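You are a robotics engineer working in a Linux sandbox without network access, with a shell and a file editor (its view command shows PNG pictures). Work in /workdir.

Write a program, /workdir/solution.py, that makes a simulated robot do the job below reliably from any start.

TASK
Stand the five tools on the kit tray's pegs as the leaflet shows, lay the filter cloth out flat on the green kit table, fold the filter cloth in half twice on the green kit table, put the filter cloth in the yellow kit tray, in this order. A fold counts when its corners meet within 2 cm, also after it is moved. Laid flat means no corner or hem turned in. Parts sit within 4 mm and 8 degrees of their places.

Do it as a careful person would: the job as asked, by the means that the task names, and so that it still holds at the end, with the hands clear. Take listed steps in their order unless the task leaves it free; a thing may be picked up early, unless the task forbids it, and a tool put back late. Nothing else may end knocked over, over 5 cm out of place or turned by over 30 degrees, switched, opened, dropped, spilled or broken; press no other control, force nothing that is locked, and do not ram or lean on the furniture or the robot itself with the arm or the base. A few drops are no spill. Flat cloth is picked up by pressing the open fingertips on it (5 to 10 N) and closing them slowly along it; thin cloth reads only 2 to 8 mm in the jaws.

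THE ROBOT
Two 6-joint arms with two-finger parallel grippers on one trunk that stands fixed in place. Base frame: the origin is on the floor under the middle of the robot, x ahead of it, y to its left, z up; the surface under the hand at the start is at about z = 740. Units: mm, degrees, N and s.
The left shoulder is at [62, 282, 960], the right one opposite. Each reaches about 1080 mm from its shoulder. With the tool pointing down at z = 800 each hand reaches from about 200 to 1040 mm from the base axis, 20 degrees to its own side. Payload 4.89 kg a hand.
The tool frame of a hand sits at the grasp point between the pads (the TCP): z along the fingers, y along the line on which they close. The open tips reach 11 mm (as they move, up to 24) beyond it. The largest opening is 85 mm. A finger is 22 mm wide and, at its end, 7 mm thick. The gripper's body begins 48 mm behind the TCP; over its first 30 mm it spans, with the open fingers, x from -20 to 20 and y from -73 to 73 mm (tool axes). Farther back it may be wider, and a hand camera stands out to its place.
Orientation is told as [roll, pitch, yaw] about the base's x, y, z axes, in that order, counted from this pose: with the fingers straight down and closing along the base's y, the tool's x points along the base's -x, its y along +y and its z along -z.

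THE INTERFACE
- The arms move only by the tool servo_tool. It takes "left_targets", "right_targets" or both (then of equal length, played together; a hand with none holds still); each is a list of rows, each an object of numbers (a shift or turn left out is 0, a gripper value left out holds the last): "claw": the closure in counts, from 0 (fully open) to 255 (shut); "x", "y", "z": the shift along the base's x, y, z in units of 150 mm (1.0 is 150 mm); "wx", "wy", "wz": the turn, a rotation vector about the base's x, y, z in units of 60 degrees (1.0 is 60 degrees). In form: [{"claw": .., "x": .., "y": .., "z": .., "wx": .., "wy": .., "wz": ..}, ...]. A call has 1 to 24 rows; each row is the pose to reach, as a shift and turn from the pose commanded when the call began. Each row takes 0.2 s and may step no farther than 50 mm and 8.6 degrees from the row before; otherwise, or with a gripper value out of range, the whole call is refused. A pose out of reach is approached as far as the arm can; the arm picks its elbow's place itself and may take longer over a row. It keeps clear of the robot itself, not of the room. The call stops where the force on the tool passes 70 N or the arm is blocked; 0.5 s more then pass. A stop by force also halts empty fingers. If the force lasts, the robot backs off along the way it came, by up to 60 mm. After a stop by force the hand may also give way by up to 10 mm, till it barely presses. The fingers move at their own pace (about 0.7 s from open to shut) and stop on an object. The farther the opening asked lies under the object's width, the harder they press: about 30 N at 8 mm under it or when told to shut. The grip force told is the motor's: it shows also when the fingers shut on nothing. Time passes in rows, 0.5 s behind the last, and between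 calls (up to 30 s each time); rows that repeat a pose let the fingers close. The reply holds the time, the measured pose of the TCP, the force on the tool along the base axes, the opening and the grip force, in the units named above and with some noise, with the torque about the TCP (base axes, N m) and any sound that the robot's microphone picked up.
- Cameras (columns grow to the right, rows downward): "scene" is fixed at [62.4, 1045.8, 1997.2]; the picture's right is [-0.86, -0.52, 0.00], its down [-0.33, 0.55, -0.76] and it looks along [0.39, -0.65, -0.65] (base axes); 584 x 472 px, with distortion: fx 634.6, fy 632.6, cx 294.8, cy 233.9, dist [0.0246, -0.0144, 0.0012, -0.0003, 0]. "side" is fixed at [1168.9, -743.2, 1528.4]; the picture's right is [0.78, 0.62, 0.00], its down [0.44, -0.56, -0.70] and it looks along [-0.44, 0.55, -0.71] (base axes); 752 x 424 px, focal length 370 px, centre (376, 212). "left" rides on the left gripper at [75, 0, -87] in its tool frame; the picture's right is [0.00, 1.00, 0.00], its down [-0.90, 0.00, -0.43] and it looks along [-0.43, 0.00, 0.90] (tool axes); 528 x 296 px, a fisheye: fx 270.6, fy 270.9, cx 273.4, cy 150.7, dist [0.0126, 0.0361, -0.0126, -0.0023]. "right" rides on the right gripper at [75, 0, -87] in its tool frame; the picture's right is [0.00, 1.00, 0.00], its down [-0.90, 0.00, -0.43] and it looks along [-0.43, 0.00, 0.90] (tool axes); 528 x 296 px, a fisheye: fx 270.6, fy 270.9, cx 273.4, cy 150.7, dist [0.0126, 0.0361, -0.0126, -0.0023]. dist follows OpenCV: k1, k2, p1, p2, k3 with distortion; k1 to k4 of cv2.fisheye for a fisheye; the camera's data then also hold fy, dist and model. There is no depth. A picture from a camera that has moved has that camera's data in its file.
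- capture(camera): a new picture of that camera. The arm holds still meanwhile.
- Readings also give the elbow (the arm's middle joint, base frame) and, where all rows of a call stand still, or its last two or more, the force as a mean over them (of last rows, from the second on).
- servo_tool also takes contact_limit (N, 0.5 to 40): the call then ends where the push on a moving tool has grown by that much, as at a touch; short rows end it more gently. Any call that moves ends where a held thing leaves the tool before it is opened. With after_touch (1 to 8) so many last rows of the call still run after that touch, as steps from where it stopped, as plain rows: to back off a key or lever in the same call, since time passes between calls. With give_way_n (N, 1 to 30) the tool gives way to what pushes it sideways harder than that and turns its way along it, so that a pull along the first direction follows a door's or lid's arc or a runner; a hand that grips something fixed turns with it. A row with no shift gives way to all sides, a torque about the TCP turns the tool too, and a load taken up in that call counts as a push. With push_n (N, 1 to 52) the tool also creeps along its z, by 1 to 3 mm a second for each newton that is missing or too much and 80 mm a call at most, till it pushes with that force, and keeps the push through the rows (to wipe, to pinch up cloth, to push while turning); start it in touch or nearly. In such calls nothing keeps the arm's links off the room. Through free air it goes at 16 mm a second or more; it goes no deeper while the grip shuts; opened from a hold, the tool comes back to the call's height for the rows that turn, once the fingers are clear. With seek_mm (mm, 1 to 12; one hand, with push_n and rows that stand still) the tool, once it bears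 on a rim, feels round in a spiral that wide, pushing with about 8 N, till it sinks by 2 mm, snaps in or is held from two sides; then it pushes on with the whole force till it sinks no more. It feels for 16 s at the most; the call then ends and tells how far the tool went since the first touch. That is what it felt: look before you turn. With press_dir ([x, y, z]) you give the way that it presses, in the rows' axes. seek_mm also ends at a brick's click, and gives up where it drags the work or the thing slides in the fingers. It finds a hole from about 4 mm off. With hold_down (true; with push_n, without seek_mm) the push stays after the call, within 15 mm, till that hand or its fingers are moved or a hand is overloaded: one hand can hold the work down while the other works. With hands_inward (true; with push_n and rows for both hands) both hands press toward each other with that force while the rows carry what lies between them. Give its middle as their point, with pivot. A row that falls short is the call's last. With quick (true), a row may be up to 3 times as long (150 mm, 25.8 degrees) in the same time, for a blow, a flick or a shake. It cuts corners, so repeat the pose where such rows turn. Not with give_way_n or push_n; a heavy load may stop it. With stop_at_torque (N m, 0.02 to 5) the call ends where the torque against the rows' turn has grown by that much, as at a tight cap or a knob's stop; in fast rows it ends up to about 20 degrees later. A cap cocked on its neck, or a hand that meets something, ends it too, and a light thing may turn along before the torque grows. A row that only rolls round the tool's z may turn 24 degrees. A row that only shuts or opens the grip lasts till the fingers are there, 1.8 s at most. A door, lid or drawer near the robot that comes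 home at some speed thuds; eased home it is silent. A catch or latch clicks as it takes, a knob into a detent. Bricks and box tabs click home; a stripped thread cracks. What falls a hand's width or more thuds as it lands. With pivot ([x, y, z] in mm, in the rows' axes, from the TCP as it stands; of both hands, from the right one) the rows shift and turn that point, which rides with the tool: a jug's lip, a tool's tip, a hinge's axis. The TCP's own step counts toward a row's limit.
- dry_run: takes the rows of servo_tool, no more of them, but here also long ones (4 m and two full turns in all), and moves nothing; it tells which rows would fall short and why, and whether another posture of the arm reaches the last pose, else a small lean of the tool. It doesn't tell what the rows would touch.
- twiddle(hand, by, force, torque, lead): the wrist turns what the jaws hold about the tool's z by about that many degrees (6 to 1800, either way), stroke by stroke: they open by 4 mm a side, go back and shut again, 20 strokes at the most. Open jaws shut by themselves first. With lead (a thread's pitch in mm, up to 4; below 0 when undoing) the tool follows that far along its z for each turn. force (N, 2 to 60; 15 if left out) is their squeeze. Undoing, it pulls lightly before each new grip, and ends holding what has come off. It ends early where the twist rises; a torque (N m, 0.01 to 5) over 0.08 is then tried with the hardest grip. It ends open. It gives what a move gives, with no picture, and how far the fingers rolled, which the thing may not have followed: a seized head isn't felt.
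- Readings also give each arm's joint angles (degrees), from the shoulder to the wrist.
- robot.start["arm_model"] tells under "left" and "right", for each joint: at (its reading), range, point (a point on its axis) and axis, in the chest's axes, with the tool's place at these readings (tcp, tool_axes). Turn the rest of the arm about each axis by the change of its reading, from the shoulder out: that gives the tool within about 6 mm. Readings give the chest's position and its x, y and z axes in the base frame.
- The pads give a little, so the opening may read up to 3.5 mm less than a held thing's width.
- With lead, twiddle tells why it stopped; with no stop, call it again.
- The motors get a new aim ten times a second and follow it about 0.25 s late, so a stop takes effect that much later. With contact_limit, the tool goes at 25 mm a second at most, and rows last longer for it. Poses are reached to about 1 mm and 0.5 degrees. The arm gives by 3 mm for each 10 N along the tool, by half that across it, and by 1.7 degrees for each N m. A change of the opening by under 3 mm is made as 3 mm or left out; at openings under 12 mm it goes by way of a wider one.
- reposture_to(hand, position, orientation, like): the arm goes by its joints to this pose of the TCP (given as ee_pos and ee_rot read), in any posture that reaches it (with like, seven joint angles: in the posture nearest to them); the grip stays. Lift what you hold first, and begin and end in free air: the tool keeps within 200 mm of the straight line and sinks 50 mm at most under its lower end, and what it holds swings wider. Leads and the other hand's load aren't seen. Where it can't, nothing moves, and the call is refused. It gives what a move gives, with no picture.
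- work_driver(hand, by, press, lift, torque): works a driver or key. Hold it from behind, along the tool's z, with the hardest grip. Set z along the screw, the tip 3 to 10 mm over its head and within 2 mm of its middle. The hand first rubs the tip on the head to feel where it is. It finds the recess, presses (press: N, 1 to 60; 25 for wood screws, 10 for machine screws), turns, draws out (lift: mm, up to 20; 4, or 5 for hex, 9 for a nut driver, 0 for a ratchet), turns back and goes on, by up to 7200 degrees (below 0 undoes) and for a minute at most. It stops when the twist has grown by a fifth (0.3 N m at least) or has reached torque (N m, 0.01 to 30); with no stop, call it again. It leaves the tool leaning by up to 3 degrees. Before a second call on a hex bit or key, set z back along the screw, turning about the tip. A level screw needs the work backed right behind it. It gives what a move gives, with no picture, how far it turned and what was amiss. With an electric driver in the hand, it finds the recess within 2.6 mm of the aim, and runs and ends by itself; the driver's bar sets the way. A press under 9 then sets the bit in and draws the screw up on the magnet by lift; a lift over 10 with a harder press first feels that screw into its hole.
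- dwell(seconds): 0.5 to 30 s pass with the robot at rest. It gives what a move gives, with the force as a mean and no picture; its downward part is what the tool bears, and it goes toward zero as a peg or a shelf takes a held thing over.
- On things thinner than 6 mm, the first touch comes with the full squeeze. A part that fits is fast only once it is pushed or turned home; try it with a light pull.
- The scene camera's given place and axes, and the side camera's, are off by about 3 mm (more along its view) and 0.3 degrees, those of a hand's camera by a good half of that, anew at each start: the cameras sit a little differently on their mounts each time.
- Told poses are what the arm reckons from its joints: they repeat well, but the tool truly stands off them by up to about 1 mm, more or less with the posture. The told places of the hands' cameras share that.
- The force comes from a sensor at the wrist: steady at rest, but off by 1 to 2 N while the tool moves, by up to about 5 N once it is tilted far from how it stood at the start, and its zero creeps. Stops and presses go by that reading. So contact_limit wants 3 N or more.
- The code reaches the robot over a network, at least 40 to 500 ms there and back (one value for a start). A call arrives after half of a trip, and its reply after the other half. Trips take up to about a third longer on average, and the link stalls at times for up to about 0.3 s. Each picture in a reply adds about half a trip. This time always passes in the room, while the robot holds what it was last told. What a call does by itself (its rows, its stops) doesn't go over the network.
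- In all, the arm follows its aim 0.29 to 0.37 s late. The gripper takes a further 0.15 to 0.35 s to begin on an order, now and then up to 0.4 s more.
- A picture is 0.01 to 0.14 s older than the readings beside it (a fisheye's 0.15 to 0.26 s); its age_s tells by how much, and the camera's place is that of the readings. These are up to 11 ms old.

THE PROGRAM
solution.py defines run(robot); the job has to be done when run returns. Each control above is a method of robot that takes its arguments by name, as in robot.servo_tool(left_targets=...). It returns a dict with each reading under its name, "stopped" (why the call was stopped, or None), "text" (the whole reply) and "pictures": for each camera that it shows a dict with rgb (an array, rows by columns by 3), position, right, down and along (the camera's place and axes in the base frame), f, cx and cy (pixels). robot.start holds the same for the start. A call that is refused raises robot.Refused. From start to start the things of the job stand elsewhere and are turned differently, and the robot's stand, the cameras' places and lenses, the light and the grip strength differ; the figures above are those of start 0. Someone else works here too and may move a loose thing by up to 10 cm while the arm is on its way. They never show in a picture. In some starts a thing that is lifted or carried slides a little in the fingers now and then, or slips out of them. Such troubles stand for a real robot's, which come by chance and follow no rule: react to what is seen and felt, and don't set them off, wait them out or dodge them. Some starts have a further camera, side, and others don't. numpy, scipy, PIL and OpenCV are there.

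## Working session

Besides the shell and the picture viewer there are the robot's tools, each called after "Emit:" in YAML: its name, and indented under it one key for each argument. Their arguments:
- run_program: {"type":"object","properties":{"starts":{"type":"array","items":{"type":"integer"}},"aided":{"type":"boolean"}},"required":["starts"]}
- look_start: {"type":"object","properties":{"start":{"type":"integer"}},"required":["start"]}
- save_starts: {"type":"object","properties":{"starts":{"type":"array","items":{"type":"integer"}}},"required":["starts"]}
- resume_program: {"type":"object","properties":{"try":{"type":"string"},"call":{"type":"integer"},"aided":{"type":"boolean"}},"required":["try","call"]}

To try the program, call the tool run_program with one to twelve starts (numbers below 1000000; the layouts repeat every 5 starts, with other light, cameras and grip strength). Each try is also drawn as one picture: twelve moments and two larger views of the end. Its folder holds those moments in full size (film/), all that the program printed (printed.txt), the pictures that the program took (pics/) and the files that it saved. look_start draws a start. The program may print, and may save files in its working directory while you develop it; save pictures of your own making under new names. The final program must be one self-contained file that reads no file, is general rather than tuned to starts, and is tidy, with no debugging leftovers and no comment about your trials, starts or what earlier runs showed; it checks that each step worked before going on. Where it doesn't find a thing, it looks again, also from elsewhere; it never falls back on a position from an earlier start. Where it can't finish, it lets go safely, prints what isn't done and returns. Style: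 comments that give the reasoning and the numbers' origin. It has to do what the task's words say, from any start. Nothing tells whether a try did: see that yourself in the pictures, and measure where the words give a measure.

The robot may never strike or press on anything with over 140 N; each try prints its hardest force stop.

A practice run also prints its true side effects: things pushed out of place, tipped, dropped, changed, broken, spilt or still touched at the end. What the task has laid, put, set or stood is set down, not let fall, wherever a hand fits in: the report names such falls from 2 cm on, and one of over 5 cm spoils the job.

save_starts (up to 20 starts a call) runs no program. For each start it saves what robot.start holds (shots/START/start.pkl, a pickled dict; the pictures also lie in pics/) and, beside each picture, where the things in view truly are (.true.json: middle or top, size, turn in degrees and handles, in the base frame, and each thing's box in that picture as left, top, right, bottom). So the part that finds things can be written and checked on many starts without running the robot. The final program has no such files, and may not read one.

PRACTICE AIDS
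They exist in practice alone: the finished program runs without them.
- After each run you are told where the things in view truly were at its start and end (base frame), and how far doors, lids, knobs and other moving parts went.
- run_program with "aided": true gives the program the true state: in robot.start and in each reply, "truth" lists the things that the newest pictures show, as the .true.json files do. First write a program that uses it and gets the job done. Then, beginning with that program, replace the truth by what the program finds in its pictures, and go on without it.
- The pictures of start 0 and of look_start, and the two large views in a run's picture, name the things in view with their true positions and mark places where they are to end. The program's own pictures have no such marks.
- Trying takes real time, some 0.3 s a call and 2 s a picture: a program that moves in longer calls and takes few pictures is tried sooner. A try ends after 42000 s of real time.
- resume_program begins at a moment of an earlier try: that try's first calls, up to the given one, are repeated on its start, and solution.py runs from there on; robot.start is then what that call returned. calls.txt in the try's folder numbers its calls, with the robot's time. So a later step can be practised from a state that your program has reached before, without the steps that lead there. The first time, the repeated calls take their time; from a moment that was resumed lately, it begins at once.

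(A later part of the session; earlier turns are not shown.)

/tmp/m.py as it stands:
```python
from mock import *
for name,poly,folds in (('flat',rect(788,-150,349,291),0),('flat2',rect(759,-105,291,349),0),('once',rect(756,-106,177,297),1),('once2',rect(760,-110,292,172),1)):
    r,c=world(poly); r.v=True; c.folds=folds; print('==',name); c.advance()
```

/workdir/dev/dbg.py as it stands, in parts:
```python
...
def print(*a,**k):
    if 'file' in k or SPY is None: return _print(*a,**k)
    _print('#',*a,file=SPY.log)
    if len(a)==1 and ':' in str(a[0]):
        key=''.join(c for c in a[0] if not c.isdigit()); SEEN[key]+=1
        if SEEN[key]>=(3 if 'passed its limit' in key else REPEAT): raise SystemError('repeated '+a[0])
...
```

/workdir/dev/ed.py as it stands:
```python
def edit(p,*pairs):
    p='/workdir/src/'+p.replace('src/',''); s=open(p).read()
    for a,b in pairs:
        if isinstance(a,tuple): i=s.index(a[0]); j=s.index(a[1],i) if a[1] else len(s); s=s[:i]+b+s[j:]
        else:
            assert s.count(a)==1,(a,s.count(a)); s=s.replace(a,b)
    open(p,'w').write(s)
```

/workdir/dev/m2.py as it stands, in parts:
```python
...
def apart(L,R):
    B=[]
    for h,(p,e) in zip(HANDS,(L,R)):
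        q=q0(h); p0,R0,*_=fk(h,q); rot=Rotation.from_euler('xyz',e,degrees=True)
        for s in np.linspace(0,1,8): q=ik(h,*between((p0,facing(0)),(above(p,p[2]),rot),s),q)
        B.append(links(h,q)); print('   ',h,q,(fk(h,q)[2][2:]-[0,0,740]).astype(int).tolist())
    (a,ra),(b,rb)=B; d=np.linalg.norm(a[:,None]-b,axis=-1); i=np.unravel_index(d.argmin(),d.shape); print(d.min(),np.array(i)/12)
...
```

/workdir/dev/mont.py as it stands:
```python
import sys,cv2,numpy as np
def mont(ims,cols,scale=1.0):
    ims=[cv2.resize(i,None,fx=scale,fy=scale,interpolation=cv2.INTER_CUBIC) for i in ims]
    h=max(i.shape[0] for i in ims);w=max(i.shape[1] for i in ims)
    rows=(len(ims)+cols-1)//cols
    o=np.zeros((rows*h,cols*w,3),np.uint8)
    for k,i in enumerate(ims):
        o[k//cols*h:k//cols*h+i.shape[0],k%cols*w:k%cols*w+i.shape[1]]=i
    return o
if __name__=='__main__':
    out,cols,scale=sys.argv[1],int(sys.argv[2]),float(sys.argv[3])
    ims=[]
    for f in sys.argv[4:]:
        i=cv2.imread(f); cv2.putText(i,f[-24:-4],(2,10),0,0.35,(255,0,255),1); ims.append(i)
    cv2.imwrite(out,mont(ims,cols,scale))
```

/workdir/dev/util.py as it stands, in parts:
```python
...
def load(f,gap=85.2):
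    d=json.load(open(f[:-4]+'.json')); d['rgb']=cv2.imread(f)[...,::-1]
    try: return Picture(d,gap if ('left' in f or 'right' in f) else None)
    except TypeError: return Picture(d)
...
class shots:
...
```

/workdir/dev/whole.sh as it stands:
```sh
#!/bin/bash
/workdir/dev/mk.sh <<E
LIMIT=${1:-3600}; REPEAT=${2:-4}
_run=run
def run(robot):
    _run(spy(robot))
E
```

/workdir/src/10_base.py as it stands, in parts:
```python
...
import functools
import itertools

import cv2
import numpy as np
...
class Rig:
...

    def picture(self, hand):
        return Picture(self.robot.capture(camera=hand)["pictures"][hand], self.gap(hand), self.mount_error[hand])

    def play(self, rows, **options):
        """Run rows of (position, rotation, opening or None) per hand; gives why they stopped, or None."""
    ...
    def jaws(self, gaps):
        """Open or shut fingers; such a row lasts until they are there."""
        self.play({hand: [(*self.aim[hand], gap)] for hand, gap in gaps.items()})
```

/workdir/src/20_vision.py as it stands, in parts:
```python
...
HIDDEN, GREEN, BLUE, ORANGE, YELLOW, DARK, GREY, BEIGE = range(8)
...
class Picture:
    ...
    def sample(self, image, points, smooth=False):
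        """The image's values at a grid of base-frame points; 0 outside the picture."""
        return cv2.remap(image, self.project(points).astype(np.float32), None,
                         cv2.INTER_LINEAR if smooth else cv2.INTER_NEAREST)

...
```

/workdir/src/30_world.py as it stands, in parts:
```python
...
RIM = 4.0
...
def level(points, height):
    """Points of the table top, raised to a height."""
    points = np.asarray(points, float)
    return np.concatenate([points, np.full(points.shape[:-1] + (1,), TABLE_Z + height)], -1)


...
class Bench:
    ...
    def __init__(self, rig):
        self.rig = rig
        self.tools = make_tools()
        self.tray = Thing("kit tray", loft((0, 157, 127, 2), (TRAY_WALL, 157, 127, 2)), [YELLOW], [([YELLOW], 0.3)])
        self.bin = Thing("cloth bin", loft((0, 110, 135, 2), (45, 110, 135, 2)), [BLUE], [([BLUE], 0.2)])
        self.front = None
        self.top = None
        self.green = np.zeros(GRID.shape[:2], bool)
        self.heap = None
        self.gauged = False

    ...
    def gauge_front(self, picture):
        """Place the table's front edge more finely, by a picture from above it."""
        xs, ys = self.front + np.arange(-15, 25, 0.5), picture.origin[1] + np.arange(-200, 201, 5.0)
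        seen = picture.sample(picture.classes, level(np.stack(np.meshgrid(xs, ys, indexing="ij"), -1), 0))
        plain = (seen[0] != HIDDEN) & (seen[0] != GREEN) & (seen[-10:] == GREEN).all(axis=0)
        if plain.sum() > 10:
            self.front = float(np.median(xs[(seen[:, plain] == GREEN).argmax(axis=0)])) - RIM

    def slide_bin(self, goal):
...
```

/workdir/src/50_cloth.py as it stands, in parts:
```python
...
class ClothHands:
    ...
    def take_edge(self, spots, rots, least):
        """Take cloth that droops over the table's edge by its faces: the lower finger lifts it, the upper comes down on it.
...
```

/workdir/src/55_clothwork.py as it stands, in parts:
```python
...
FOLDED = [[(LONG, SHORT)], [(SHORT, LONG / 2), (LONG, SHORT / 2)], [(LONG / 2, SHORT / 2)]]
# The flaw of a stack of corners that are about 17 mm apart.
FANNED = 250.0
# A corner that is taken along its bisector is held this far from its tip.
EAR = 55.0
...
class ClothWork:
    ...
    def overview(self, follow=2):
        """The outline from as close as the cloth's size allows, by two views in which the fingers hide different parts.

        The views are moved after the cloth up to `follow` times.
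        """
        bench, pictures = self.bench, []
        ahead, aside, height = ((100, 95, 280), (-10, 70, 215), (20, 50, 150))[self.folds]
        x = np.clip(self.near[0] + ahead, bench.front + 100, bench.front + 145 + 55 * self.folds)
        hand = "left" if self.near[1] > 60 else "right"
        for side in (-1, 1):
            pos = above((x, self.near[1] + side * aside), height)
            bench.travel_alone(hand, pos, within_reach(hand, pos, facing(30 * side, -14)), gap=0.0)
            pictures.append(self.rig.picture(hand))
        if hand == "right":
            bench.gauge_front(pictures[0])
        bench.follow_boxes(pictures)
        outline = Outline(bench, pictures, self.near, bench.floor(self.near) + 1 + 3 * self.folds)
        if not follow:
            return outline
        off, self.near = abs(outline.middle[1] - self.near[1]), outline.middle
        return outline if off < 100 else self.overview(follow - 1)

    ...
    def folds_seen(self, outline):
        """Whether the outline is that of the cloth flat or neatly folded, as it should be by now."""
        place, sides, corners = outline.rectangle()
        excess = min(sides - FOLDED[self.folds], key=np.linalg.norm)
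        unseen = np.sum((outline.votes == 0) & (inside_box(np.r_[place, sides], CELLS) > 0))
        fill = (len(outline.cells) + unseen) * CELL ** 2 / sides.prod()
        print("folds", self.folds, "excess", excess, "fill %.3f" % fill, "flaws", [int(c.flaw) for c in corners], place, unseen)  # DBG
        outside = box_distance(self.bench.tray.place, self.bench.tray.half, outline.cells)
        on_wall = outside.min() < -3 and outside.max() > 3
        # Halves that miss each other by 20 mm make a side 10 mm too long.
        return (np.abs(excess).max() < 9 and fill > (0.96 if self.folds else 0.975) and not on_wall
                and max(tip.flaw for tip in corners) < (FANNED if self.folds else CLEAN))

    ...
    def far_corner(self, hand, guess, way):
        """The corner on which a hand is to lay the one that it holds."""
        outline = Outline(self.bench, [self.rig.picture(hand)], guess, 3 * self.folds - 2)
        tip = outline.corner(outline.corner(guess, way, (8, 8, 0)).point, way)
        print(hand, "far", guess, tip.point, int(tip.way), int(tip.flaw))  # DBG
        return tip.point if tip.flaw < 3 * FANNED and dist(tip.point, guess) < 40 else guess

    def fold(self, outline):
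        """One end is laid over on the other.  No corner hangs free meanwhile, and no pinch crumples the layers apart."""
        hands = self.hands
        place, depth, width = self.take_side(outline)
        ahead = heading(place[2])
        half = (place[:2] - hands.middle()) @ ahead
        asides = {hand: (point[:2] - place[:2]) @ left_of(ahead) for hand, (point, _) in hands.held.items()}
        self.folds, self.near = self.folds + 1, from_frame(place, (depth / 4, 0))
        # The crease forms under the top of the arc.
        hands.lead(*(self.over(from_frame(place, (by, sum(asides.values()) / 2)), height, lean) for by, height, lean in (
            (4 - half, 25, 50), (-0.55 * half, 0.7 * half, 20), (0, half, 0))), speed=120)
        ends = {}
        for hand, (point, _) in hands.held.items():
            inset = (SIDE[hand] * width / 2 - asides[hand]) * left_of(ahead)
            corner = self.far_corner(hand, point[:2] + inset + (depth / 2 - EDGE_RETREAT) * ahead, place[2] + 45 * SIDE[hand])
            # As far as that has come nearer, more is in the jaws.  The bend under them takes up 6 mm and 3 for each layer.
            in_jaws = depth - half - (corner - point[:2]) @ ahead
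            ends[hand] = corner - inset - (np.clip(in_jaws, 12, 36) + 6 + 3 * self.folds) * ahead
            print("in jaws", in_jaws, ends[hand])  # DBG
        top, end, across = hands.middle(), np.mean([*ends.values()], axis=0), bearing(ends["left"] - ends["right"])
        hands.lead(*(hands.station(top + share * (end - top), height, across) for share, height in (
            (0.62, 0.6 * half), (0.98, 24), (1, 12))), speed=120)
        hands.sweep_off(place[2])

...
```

View /workdir/tmp/a.png

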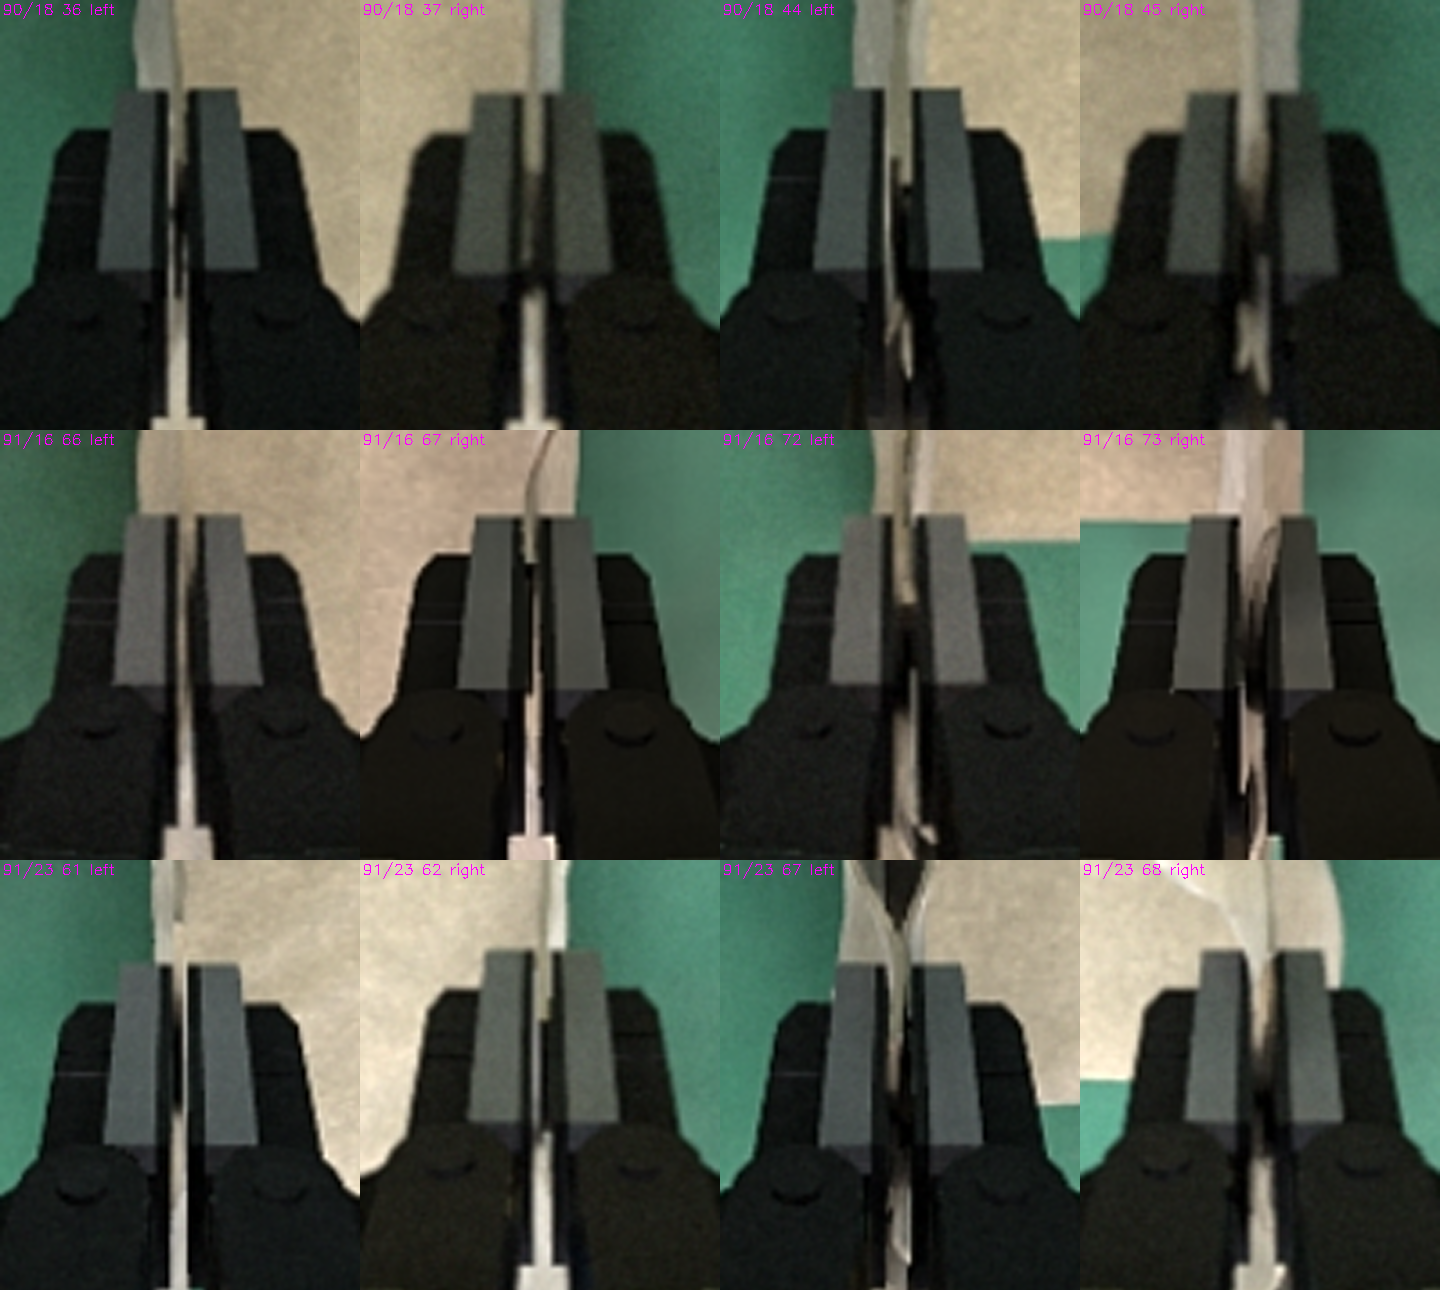

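```bash
cd /workdir; sed -n 250,256p runs/091_start23/calls.txt | cut -c1-150; sed -n 272,280p runs/091_start16/calls.txt | cut -c1-150; ls runs/091_start16/pics | tail -3; python3 - <<'E'
import json,glob
for st in (16,23):
    fs=sorted(glob.glob(f'/workdir/runs/091_start{st}/pics/*.json'))
    print([json.load(open(f)).get('age_s') for f in fs[-20:]])
print(json.load(open(fs[-1])))
E
```

```text
250 609.6 s servo_tool
251 613.1 s servo_tool
252 613.4 s capture
253 613.9 s capture
254 617.2 s servo_tool
255 618.8 s servo_tool
256 620.5 s servo_tool
272 601.3 s servo_tool
273 602.6 s servo_tool
274 607.3 s servo_tool
275 610.2 s servo_tool
276 610.3 s capture
277 610.5 s capture
278 613.1 s servo_tool
279 614.8 s servo_tool
280 616.4 s servo_tool
388_left.png
390_left.json
390_left.png
[0.245, 0.258, 0.219, 0.258, 0.255, 0.258, 0.234, 0.259, 0.197, 0.236, 0.232, 0.242, 0.255, 0.258, 0.231, 0.245, 0.224, 0.228, 0.207, 0.217]
[0.175, 0.168, 0.215, 0.185, 0.155, 0.159, 0.163, 0.176, 0.217, 0.178, 0.175, 0.155, 0.154, 0.154, 0.175, 0.154, 0.215, 0.225, 0.225, 0.201]
{'position': [724.9, 101.4, 1086.7], 'right': [-0.0035, 1.0, -0.0024], 'down': [0.9011, 0.0042, 0.4335], 'along': [0.4335, -0.0006, -0.9011], 'f': 270.6, 'cx': 273.4, 'cy': 150.7, 'fy': 270.9, 'dist': [0.0126, 0.0361, -0.0126, -0.0023], 'model': 'fisheye', 'age_s': 0.201}
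```

```bash
cd /workdir/dev; cat util.py | head -40; python3 - <<'E'
from util import *
for run,st in ((90,'18'),(91,'16'),(91,'23'),(88,'19'),(89,'15')):
    S=shots(run,st); out=[]
    ks=[k for k,m in enumerate(S.meta) if m['where'].startswith('far_corner')]
    for k in sorted({j for k in ks[:4] for j in (k-2,k-1,k)}):
        p=S[k]
        xs=np.arange(585,630,0.5); ys=p.origin[1]+np.arange(-260,261,5.)
        seen=p.sample(p.classes,level(np.stack(np.meshgrid(xs,ys,indexing='ij'),-1),0))
        plain=(seen[0]!=HIDDEN)&(seen[0]!=GREEN)&(seen[-10:]==GREEN).all(axis=0)
        out.append('%d %s %s %.1f(%d)'%(k,S.meta[k]['cam'][0],S.meta[k]['where'][:3],np.median(xs[(seen[:,plain]==GREEN).argmax(axis=0)]) if plain.any() else 0,plain.sum()))
    print(run,st,out)
E
```

```text
import sys,glob,json,os,cv2,numpy as np
sys.path.insert(0,'/workdir/dev')
from mont import mont
def lib():
    g={}
    exec(compile(''.join(open(f).read() for f in sorted(glob.glob('/workdir/src/*.py'))),'lib','exec'),g); return g
globals().update({k:v for k,v in lib().items() if k[0]!='_'})
def rundir(n): return glob.glob('/workdir/runs/%03d_*'%n)[0]
def load(f,gap=85.2):
    d=json.load(open(f[:-4]+'.json')); d['rgb']=cv2.imread(f)[...,::-1]
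    try: return Picture(d,gap if ('left' in f or 'right' in f) else None)
    except TypeError: return Picture(d)
def pic(run,n,gap=85.2): return load(glob.glob(rundir(run)+'/pics/%03d_*.png'%n)[0],gap)
import pickle
def rdir(run,start=None): return sorted(glob.glob('/workdir/runs/%03d_start%s'%(run,'*' if start is None else start)))[0]
class shots:
    def __init__(s,run,start=None):
        d=rdir(run,start); s.meta=pickle.load(open(d+'/meta.pkl','rb'))
        s.files=sorted(glob.glob(d+'/pics/*.png'),key=lambda f:int(os.path.basename(f).split('_')[0]))[-len(s.meta):]
    def __len__(s): return len(s.meta)
    def __getitem__(s,i):
        m=s.meta[i]; f=s.files[i]; d=json.load(open(f[:-4]+'.json')); d['rgb']=cv2.imread(f)[...,::-1]
        p=Picture(d,m['gap'] if m['gap'] is not None else 85,m['mount'] if m['mount'] is not None else np.zeros(6)); p.meta=m; return p
PAL=np.array([[255,0,255],[0,140,0],[255,0,0],[0,100,255],[0,255,255],[0,0,0],[128,128,128],[200,230,255]],np.uint8)
def bgr(p): return p.rgb[...,::-1].copy()
def draw(p,solid,im=None,s=1):
    im=cv2.resize(bgr(p),None,fx=s,fy=s,interpolation=cv2.INTER_CUBIC) if im is None else im
    for r in p.project(solid): cv2.polylines(im,[np.round((r+0.5)*s-0.5).astype(np.int32)],True,(0,255,255))
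    return im
np.set_printoptions(precision=1,suppress=True,linewidth=200)
90 18 ['34 r ove 608.0(36)', '35 r ove 607.0(34)', '36 l far 605.5(53)', '37 r far 608.0(53)', '42 r ove 608.0(44)', '43 r ove 606.5(43)', '44 l far 606.5(50)', '45 r far 608.2(50)']
91 16 ['64 r ove 604.5(31)', '65 r ove 607.0(27)', '66 l far 608.5(52)', '67 r far 607.5(51)', '70 r ove 605.5(47)', '71 r ove 606.5(46)', '72 l far 609.0(53)', '73 r far 608.0(53)']
91 23 ['59 r ove 606.5(37)', '60 r ove 606.0(34)', '61 l far 606.0(53)', '62 r far 606.5(53)', '65 r ove 606.5(45)', '66 r ove 606.0(43)', '67 l far 606.0(51)', '68 r far 606.5(50)']
88 19 ['83 r ove 606.0(37)', '84 r ove 606.0(34)', '85 l far 604.5(53)', '86 r far 606.5(53)', '89 r ove 606.0(44)', '90 r ove 606.0(42)', '91 l far 604.5(52)', '92 r far 606.5(51)']
89 15 ['196 r ove 607.5(31)', '197 r ove 607.0(27)', '198 l far 606.0(51)', '199 r far 608.0(51)']
```

```bash
cd /workdir/dev; python3 - <<'E'
from ed import edit
edit('10_base.py',("import itertools\n","import itertools\nimport time\n"),
("    def picture(self, hand):\n","    def picture(self, hand):\n        # A picture is up to 0.26 s older than its readings, and the arm has to be at rest by then.\n        time.sleep(0.2)\n"))
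edit('30_world.py',("        self.front = None\n","        self.front, self.fronts_seen = None, []\n"),
("            self.front = float(np.median(xs[(seen[:, plain] == GREEN).argmax(axis=0)])) - RIM\n",
 "            self.fronts_seen.append(np.median(xs[(seen[:, plain] == GREEN).argmax(axis=0)]) - RIM)\n            self.front = float(np.median(self.fronts_seen))\n"))
edit('55_clothwork.py',("""            pictures.append(self.rig.picture(hand))
        if hand == "right":
            bench.gauge_front(pictures[0])
""","""            pictures.append(self.rig.picture(hand))
            bench.gauge_front(pictures[-1])
"""),
("# The flaw of a stack of corners that are about 17 mm apart.\nFANNED = 250.0\n",
 "# The flaw of a stack of corners that are about 15 mm apart.\nFANNED = 200.0\n# An end that is laid over comes to lie so much farther ahead than its length in the jaws tells: the bend under the\n# fingers unrolls.  Two layers bend more widely, and stowing shifts their upper half ahead by some 3 mm more.\nUNROLLS = (9.0, 17.0)\n"),
("""            # As far as that has come nearer, more is in the jaws.  The bend under them takes up 6 mm and 3 for each layer.
""","""            # As far as that has come nearer, more is in the jaws.
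"""),
("(np.clip(in_jaws, 12, 36) + 6 + 3 * self.folds)","(np.clip(in_jaws, 8, 36) + UNROLLS[self.folds - 1])"),
("tip.flaw < 3 * FANNED","tip.flaw < 4 * FANNED"),
("(np.abs(excess).max() < 9 and","(np.abs(excess).max() < (9, 9, 7.5)[self.folds] and"),
)
E
grep -n "folds_seen" -A14 ../src/55_clothwork.py | sed -n 1,16p; for m in m5 m6; do python3 $m.py 2>&1 | tail -2; done; python3 m7.py 1 20 2>&1 | tail -3
```

```text
96:    def folds_seen(self, outline):
97-        """Whether the outline is that of the cloth flat or neatly folded, as it should be by now."""
98-        place, sides, corners = outline.rectangle()
99-        excess = min(sides - FOLDED[self.folds], key=np.linalg.norm)
100-        unseen = np.sum((outline.votes == 0) & (inside_box(np.r_[place, sides], CELLS) > 0))
101-        fill = (len(outline.cells) + unseen) * CELL ** 2 / sides.prod()
102-        print("folds", self.folds, "excess", excess, "fill %.3f" % fill, "flaws", [int(c.flaw) for c in corners], place, unseen)  # DBG
103-        outside = box_distance(self.bench.tray.place, self.bench.tray.half, outline.cells)
104-        on_wall = outside.min() < -3 and outside.max() > 3
105-        # Halves that miss each other by 20 mm make a side 10 mm too long.
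106-        return (np.abs(excess).max() < (9, 9, 7.5)[self.folds] and fill > (0.96 if self.folds else 0.975) and not on_wall
107-                and max(tip.flaw for tip in corners) < (FANNED if self.folds else CLEAN))
108-
109-    # ---- taking hold ----
110-
--
== stowb
t 39
wipe [620.   89.2] -179 12 3.573836502189714
True
18 upholstery tool [ 830. -263. -178.] ok 1 right 54 lay 4
19 stepped adaptor [895. -72.  44.] ok 2 right 54 lay 5
Counter({'ok': 19, 'off': 1})
```

```bash
cd /workdir/dev; python3 - <<'E'
from ed import edit
edit('55_clothwork.py',("""        # Halves that miss each other by 20 mm make a side 10 mm too long.
        return (np.abs(excess).max() < (9, 9, 7.5)[self.folds] and fill""","""        # Halves that miss each other by 20 mm make a side 10 mm too long; in the end the misses of both folds add up.
        leeway = 7.5 if self.folds == 2 else 9.0
        return (np.abs(excess).max() < leeway and fill"""))
E
cat > c4.sh <<'E'
#!/bin/bash
cat /workdir/runs/$(printf %03d $1)_start$2/log.txt | sed -n '/take_heap/,$p' | grep -E "^#|take_edge.*g[0-9]{1,2}\.[0-9]/[1-9]|PIC.*overview|stopped" | grep -v -E "^# (left|right) corner|stretch<" | awk '/PIC.*overview/{c++; if(c%2) next; printf "[%s p%s] ",$1,$3; next} {print}' | sed -E 's/array//g; s/ F\[[^]]*\]//g; s/^# plans \(([^)]*)\).*/  plan \1/; s/^[0-9]+ t[0-9/]+ take_edge<([a-z_]+)/  grip/; s/ \[[-0-9.,]*\] \[[-0-9,]*\]//g; s/(\.[0-9])[0-9]{4,}/\1/g; s/np.float64//g' | cut -c1-${W:-150}
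E
chmod +x c4.sh; cd ..; dev/whole.sh 5400 6
```

```text
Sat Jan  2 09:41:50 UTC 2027
```

Emit:
run_program:
  starts: [29,32]

```text
start 29: the program ran to its end; ended at 1763 s after 750 calls; force stops 1, the hardest at 73 N; side effects: none; picture: runs/092_start29/film.png
truly, at the start (base frame, mm): crevice tool middle [817.0, 353.0, 807.0], turned -112.0 degrees; blower cone middle [734.0, 161.0, 792.0], turned -83.0 degrees; dusting brush middle [802.0, 238.0, 778.0], turned -73.0 degrees; stepped adaptor middle [644.0, 212.0, 781.0], turned -99.0 degrees; upholstery tool middle [746.0, 78.0, 777.0], turned -112.0 degrees; filter cloth middle [935.0, 259.0, 762.0], its own corners [[880.0, 209.0, 741.0], [946.0, 144.0, 741.0], [991.0, 259.0, 791.0], [870.0, 377.0, 748.0]], 20% lying open; green kit table top [965.0, -100.0, 740.0], turned -90.0 degrees; yellow kit tray top [762.0, -425.0, 744.0], turned -90.0 degrees; kit tray middle [805.0, -425.0, 755.0], turned -90.0 degrees
truly, at the end (base frame, mm): crevice tool middle [1099.0, -437.0, 811.0], turned -116.0 degrees; blower cone middle [1080.0, -477.0, 796.0], turned -76.0 degrees; dusting brush middle [1057.0, -526.0, 782.0], turned -65.0 degrees; stepped adaptor middle [1034.0, -574.0, 785.0], turned -96.0 degrees; upholstery tool middle [1014.0, -616.0, 781.0], turned -114.0 degrees; filter cloth middle [927.0, -450.0, 748.0], its own corners [[904.0, -343.0, 749.0], [906.0, -346.0, 745.0], [906.0, -341.0, 754.0], [909.0, -340.0, 750.0]], 26% lying open; green kit table top [965.0, -100.0, 740.0], turned -90.0 degrees; yellow kit tray top [915.0, -461.0, 744.0], turned -115.0 degrees; kit tray middle [954.0, -479.0, 755.0], turned -115.0 degrees

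start 32: the program ran to its end; ended at 765 s after 317 calls; force stops 0; side effects: none; picture: runs/092_start32/film.png
truly, at the start (base frame, mm): crevice tool middle [762.0, 348.0, 807.0], turned -93.0 degrees; blower cone middle [653.0, 300.0, 792.0], turned -72.0 degrees; dusting brush middle [761.0, 243.0, 778.0], turned -100.0 degrees; stepped adaptor middle [681.0, 186.0, 781.0], turned -104.0 degrees; upholstery tool middle [722.0, 104.0, 777.0], turned -66.0 degrees; filter cloth middle [941.0, 236.0, 777.0], its own corners [[895.0, 232.0, 764.0], [898.0, 140.0, 768.0], [1014.0, 299.0, 787.0], [921.0, 351.0, 744.0]], 18% lying open; green kit table top [965.0, -100.0, 740.0], turned -90.0 degrees; yellow kit tray top [762.0, -425.0, 744.0], turned -90.0 degrees
truly, at the end (base frame, mm): crevice tool middle [918.0, -324.0, 811.0], turned -89.0 degrees; blower cone middle [917.0, -368.0, 796.0], turned -48.0 degrees; dusting brush middle [917.0, -422.0, 782.0], turned -51.0 degrees; stepped adaptor middle [917.0, -476.0, 785.0], turned -92.0 degrees; upholstery tool middle [917.0, -522.0, 781.0], turned -90.0 degrees; filter cloth middle [755.0, -413.0, 748.0], its own corners [[683.0, -327.0, 749.0], [687.0, -329.0, 750.0], [679.0, -334.0, 745.0], [680.0, -334.0, 747.0]], 26% lying open; green kit table top [965.0, -100.0, 740.0], turned -90.0 degrees; yellow kit tray top [762.0, -424.0, 744.0], turned -90.0 degrees; kit tray middle [804.0, -424.0, 755.0], turned -90.0 degrees
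```

```bash
cd /workdir; grep -E "^#|stopped" runs/092_start29/log.txt | sed -n '1,/heap bare/p' | sed -E 's/array//g; s/ F\[[^]]*\]//g; s/np.float64//g; s/(\.[0-9])[0-9]{4,}/\1/g' | cut -c1-200 | head -90; dev/c4.sh 92 29 | head -150
```

```text
20 t45/46 set_down<pass_over L [779.9,-79.9,108.3] [0,0,90] g13.9/20 stopped in row 3 (left hand): TOUCH
# crevice tool seat [-0.8 -1. ] 0.9
# crevice tool peg [-0.1  0.4]
32 t72/72 feel_onto_peg<put_on_peg R [918.7,-325.4,112.1] [0,0,90] g13.9/19 stopped in row 15 (right hand): TOUCH
# tap (0, 0) 4.1
# blower cone seat [-1.  -0.5] 0.9
# blower cone peg [0.2 0.6]
45 t104/109 feel_onto_peg<put_on_peg R [919.0,-369.7,104.1] [0,-10,90] g16.3/20 stopped in row 14 (right hand): TOUCH
# tap (0, 0) 4.1
# dusting brush seat [ 0.2 -2.5] 0.9
# dusting brush peg [-0.1  0.5]
58 t139/144 feel_onto_peg<put_on_peg R [918.5,-423.9,73.9] [0,-25,90] g55.2/20 stopped in row 14 (right hand): TOUCH
# tap (0, 0) 3.8
70 t176/183 ease_grip<put_on_peg R [844.4,-452.4,64.0] [0,-10,90] g26.4/16 stopped in row 11 (right hand): TOUCH
# stepped adaptor seat [ 0.5 -0.5] 0.9
# stepped adaptor peg [ 0.1 -0.8]
75 t185/198 feel_onto_peg<put_on_peg R [918.2,-477.2,82.3] [0,-10,90] g32.9/5 stopped in row 6 (right hand): TOUCH
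# tap (0, 0) 22.2
81 t196/210 press_home<put_on_peg R [918.2,-476.5,110.0] [0,0,90] g6.0/0 stopped in row 9 (right hand): TOUCH
# proud 10 0.1
# upholstery tool seat [-0.5 -4.2] 0.7
# upholstery tool peg [-0.2 -1.2]
93 t231/259 feel_onto_peg<put_on_peg R [919.4,-523.2,81.9] [0,0,0] g31.2/19 stopped in row 15 (right hand): TOUCH
# tap (0, 0) 3.8
# offs [[0.0, 0.0, -1.5], [0.0, 1.1, 0.0], [-0.6, 0.6, 0.0], [0.1, -0.8, 0.0], [-0.6, -2.4, 5.6]] [(0.84), (0.9), (0.92), (0.77), (0.74)]
# heap bare 0.0
# heap bare 0.0
# bin [1054.1  136.6    0.8] [-89.1 242.4  -0.8]
128 t319/502 slide_bin<make_room L g56.4/0 stopped in row 1 (left hand): TOUCH
# bin [1054.1  136.6    0.8] [-89.1 242.4  -0.8]
135 t334/517 slide_bin<make_room L g55.9/0 stopped in row 1 (left hand): TOUCH
# bin [1054.1  136.6    0.8] [-89.1 242.4  -0.8]
[144 p34] # folds 0 excess [ -51.8 -166.8] fill 1.050 flaws [1901, 1145, 1727, 1086] [738.4 -57.9 104.9] 0
  plan 1622, [612, 87], [782, -231], 0, 180, None
154 t372/594 lead<lay_open L g0.0/16 R g4.0/20 stopped in row 5 (left hand): the held thing left the tool
# filter cloth: stopped in row 5 (left hand): the held thing left the tool; the commanded pose is now the measured one
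[165 p40] # folds 0 excess [   9.4 -185. ] fill 1.007 flaws [488, 683, 3268, 3010] [704.3 -29.4 102.5] 0
  plan 1537, [661, 167], [790, 7], 1, 0, None
[185 p46] # folds 0 excess [ -84.7 -149.6] fill 1.056 flaws [3360, 2126, 1934, 1486] [ 669.8 -199.2   74.1] 951
# draw in [82.  0.] {'left': ([758., -82.]), 'right': ([ 708., -342.])}
[197 p50] # folds 0 excess [-77.  -98.1] fill 0.933 flaws [7470, 5236, 1748, 1440] [ 717.6 -181.8   70.6] 302
# draw in [70.  0.] {'left': ([838., -80.]), 'right': ([ 792., -350.])}
[205 p52] # folds 0 excess [-99.1 -60.6] fill 0.873 flaws [89, 7613, 5211, 1038] [ 795.8 -208.7  104.9] 45
  plan 786, [924, -44], [643, -126], -1, 180, 293.0
# filter cloth: the left hand does not reach that far
[222 p56] # folds 0 excess [  -2.  -186.8] fill 1.009 flaws [1277, 998, 2872, 1953] [762.7 -17.2  96.4] 0
  plan 1895, [753, 177], [728, -214], 0, 180, None
[243 p62] # folds 0 excess [   9.7 -128.3] fill 0.843 flaws [857, 861, 4429, 11057] [ 725.  -176.1   89.7] 9
  plan 1809, [664, 42], [862, -197], 0, 0, None
# filter cloth: the pinch has missed the cloth
[264 p72] # folds 0 excess [-59.3 -46.7] fill 0.858 flaws [25258, 851, 754, 2039] [ 680.6 -187.   132.3] 2823
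  plan 2053, [866, -201], [679, -384], 1, 0, None
270 t651/1233 lead<lay_open L g0.0/16 R g2.4/20 stopped in row 4 (left hand): the held thing left the tool
# filter cloth: stopped in row 4 (left hand): the held thing left the tool; the commanded pose is now the measured one
[281 p76] # folds 0 excess [-58.7 -98.6] fill 0.945 flaws [392, 1049, 10747, 899] [741.1 -11.6 111. ] 46
# draw in [37.  0.] {'left': ([754., 142.]), 'right': ([ 746., -180.])}
[293 p80] # folds 0 excess [-78.1 -68.2] fill 0.937 flaws [164, 1014, 11620, 111] [764.4   2.8 117.3] 72
  plan 1237, [799, 178], [607, 69], -1, 180, None
[312 p86] # folds 0 excess [  -1.2 -103.8] fill 0.989 flaws [1576, 3368, 1041, 4073] [ 683.4 -156.4   77.5] 1848
# draw in [82.  0.] {'left': ([700.,  28.]), 'right': ([ 714., -302.])}
[324 p90] # folds 0 excess [-76.8  -9. ] fill 0.972 flaws [3140, 1490, 8724, 65] [ 750.9 -150.   129.1] 773
# draw in [76.  0.] {'left': ([780.,  18.]), 'right': ([ 818., -306.])}
[336 p94] # folds 0 excess [-64.5 -12.2] fill 0.958 flaws [65, 1692, 10004, 74] [ 824.  -153.4  128. ] 4
  plan 512, [855, 53], [625, -124], -1, 180, 293.0
350 t844/1713 lead<lay_open L g0.0/16 R g2.4/20 stopped in row 4 (left hand): the held thing left the tool
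# filter cloth: stopped in row 4 (left hand): the held thing left the tool; the commanded pose is now the measured one
[362 p102] # folds 0 excess [ -12.6 -185.6] fill 0.959 flaws [1832, 1351, 4216, 127] [744.6  20.1 100.8] 0
  plan 1588, [817, 91], [774, -176], 1, 0, None
375 t905/1906 lead<settle L g2.9/20 R g3.6/19 stops so far: 1, the hardest at 73 N stopped in row 6 (right hand): the force on the tool passed its lim
# filter cloth: stopped in row 6 (right hand): the force on the tool passed its limit at 73 N (the readings are from after the stop); the commanded po
[387 p108] # folds 0 excess [ -61.2 -130.2] fill 0.993 flaws [1172, 1051, 8960, 2123] [737.2  19.8 104.2] 0
  plan 1641, [815, 214], [615, 119], -1, 180, None
[408 p114] # folds 0 excess [-56.6 -19.7] fill 0.984 flaws [96, 69, 2228, 1097] [ 780.7 -131.6   12.1] 8
# draw in [20.  0.] {'left': ([874.,   2.]), 'right': ([ 932., -232.])}
[420 p118] # folds 0 excess [-40.7 -19.8] fill 0.984 flaws [106, 64, 2272, 1202] [ 790.7 -132.5   11.5] 8
  plan 410, [909, 33], [980, -253], 1, 0, 293.0
# filter cloth: the right hand fell short
[442 p130] # folds 0 excess [-40.3 -20.1] fill 0.986 flaws [93, 76, 2113, 1173] [ 790.4 -132.3   11.5] 8
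  plan 625, [620, -23], [909, 32], 1, 0, 293.0
452 t1082/2356 lead<lay_open L g0.0/15 R g2.9/20 stops so far: 1, the hardest at 73 N stopped in row 3 (left hand): the held thing left the tool
# filter cloth: stopped in row 3 (left hand): the held thing left the tool; the commanded pose is now the measured one
[463 p136] # folds 0 excess [ -35.7 -191.5] fill 1.049 flaws [853, 1295, 1238, 1093] [765.1  -0.4  87.7] 0
  plan 1675, [851, 102], [720, -171], 0, 0, None
[483 p142] # folds 0 excess [  -8.5 -163.4] fill 1.016 flaws [1088, 1638, 873, 1207] [ 664.1 -120.3   89.2] 822
# draw in [82.  0.] {'left': ([706.,  10.]), 'right': ([ 698., -282.])}
[499 p148] # folds 0 excess [ -19.6 -101.1] fill 0.968 flaws [5364, 1464, 1644, 750] [ 715.4 -118.5   81. ] 154
# draw in [82.  0.] {'left': ([806.,   0.]), 'right': ([ 772., -290.])}
[515 p154] # folds 0 excess [-22.2 -89.4] fill 0.988 flaws [3124, 345, 1073, 2632] [ 794.6 -110.9   65.7] 0
  plan 1671, [631, -217], [860, -323], -1, 180, None
[540 p162] # folds 0 excess [ -4.1 -13.3] fill 1.002 flaws [92, 497, 499, 63] [ 768.9 -146.2   92.8] 10
# wipe [ 637.9 -326.9] 227 12 2.2
# wipe [ 917.2 -313. ] -42 1 inf
# wipe [ 922.2 -279.6] 1 8 49.8
[558 p166] # folds 0 excess [-4.3 -2.2] fill 0.997 flaws [110, 545, 534, 33] [ 758.8 -154.3   94.5] 128
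# draw in [20.  0.] {'left': ([866.,  -2.]), 'right': ([ 886., -280.])}
[570 p170] # folds 0 excess [-3.8 -0.8] fill 0.994 flaws [87, 493, 224, 71] [ 776.  -152.4   94.8] 8
# wipe [ 937.7 -313.3] -40 0 inf
[582 p174] # slid [-1.9 -8.  -1.3] 265.3 352.6
[594 p178] # slid [-3.8 -3.7 -1.6] 264.8 353.1
[606 p182] # slid [-4.7 -3.3 -1.4] 264.9 353.5
# filter cloth: the cloth does not slide to the table's edge
[620 p190] # folds 0 excess [  1.5 -30.5] fill 1.000 flaws [156, 51, 101, 57] [736.1  17.1  88.6] 597
# draw in [46.6  0. ] {'left': ([844., 160.]), 'right': ([ 838., -138.])}
[632 p194] # folds 0 excess [2.2 1.1] fill 0.998 flaws [95, 522, 57, 89] [764.7  16.9  88.2] 24
[644 p198] # slid [ 0.9 -1.9  0. ] 266.0 354.0
  grip L g1.9/20 R g1.9/20 stops so far: 1, the hardest at 73 N
[660 p202] # folds 0 excess [2.2 1.7] fill 0.999 flaws [70, 80, 84, 108] [771.9  25.5  88. ] 0
[672 p206] # slid [ 0.9 -0.9  0. ] 265.9 355.9
  grip L g1.6/20 R g1.9/20 stops so far: 1, the hardest at 73 N
# left far [869.  200.1] [875.  201.1] 45 55
# in jaws 12.6 [853.4 182.1]
# right far [ 869.  -154.1] [ 875.  -151.1] -45 107
# in jaws 12.6 [ 853.4 -132.1]
[691 p212] # folds 1 excess [4.3 0.5] fill 1.001 flaws [86, 62, 139, 108] [801.6  24.5  90.7] 0
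[703 p216] # slid [ 2.9 -0.3  0. ] 328.0 146.0
  grip L g3.6/8 R g3.1/9 stops so far: 1, the hardest at 73 N
# left far [930.   -6.5] [931.  -7.] 45 98
# in jaws 15.625 [898.4 -26. ]
# right far [ 930.  -153.5] [ 934.8 -152.2] -41 83
# in jaws 11.875 [ 905.9 -124.2]
[722 p222] # folds 2 excess [3.2 2.8] fill 1.002 flaws [66, 56, 61, 100] [857.9 -87.8   9. ] 0
  grip R g5.2/20 stops so far: 1, the hardest at 73 N
[741 p226] # folds 2 excess [4.6 3.2] fill 1.001 flaws [67, 47, 110, 65] [ 929.9 -452.4   62. ] 321
# offs [[1.0, 0.1, 3.0], [0.9, 0.6, 0.0], [-0.1, 0.0, 0.0], [0.0, 0.0, 0.0], [-1.5, -1.5, 5.2]] [(0.85), (0.95), (0.82), (0.78), (0.74)]
# bin [1054.1  136.6    0.8] [0. 0. 0.]
```

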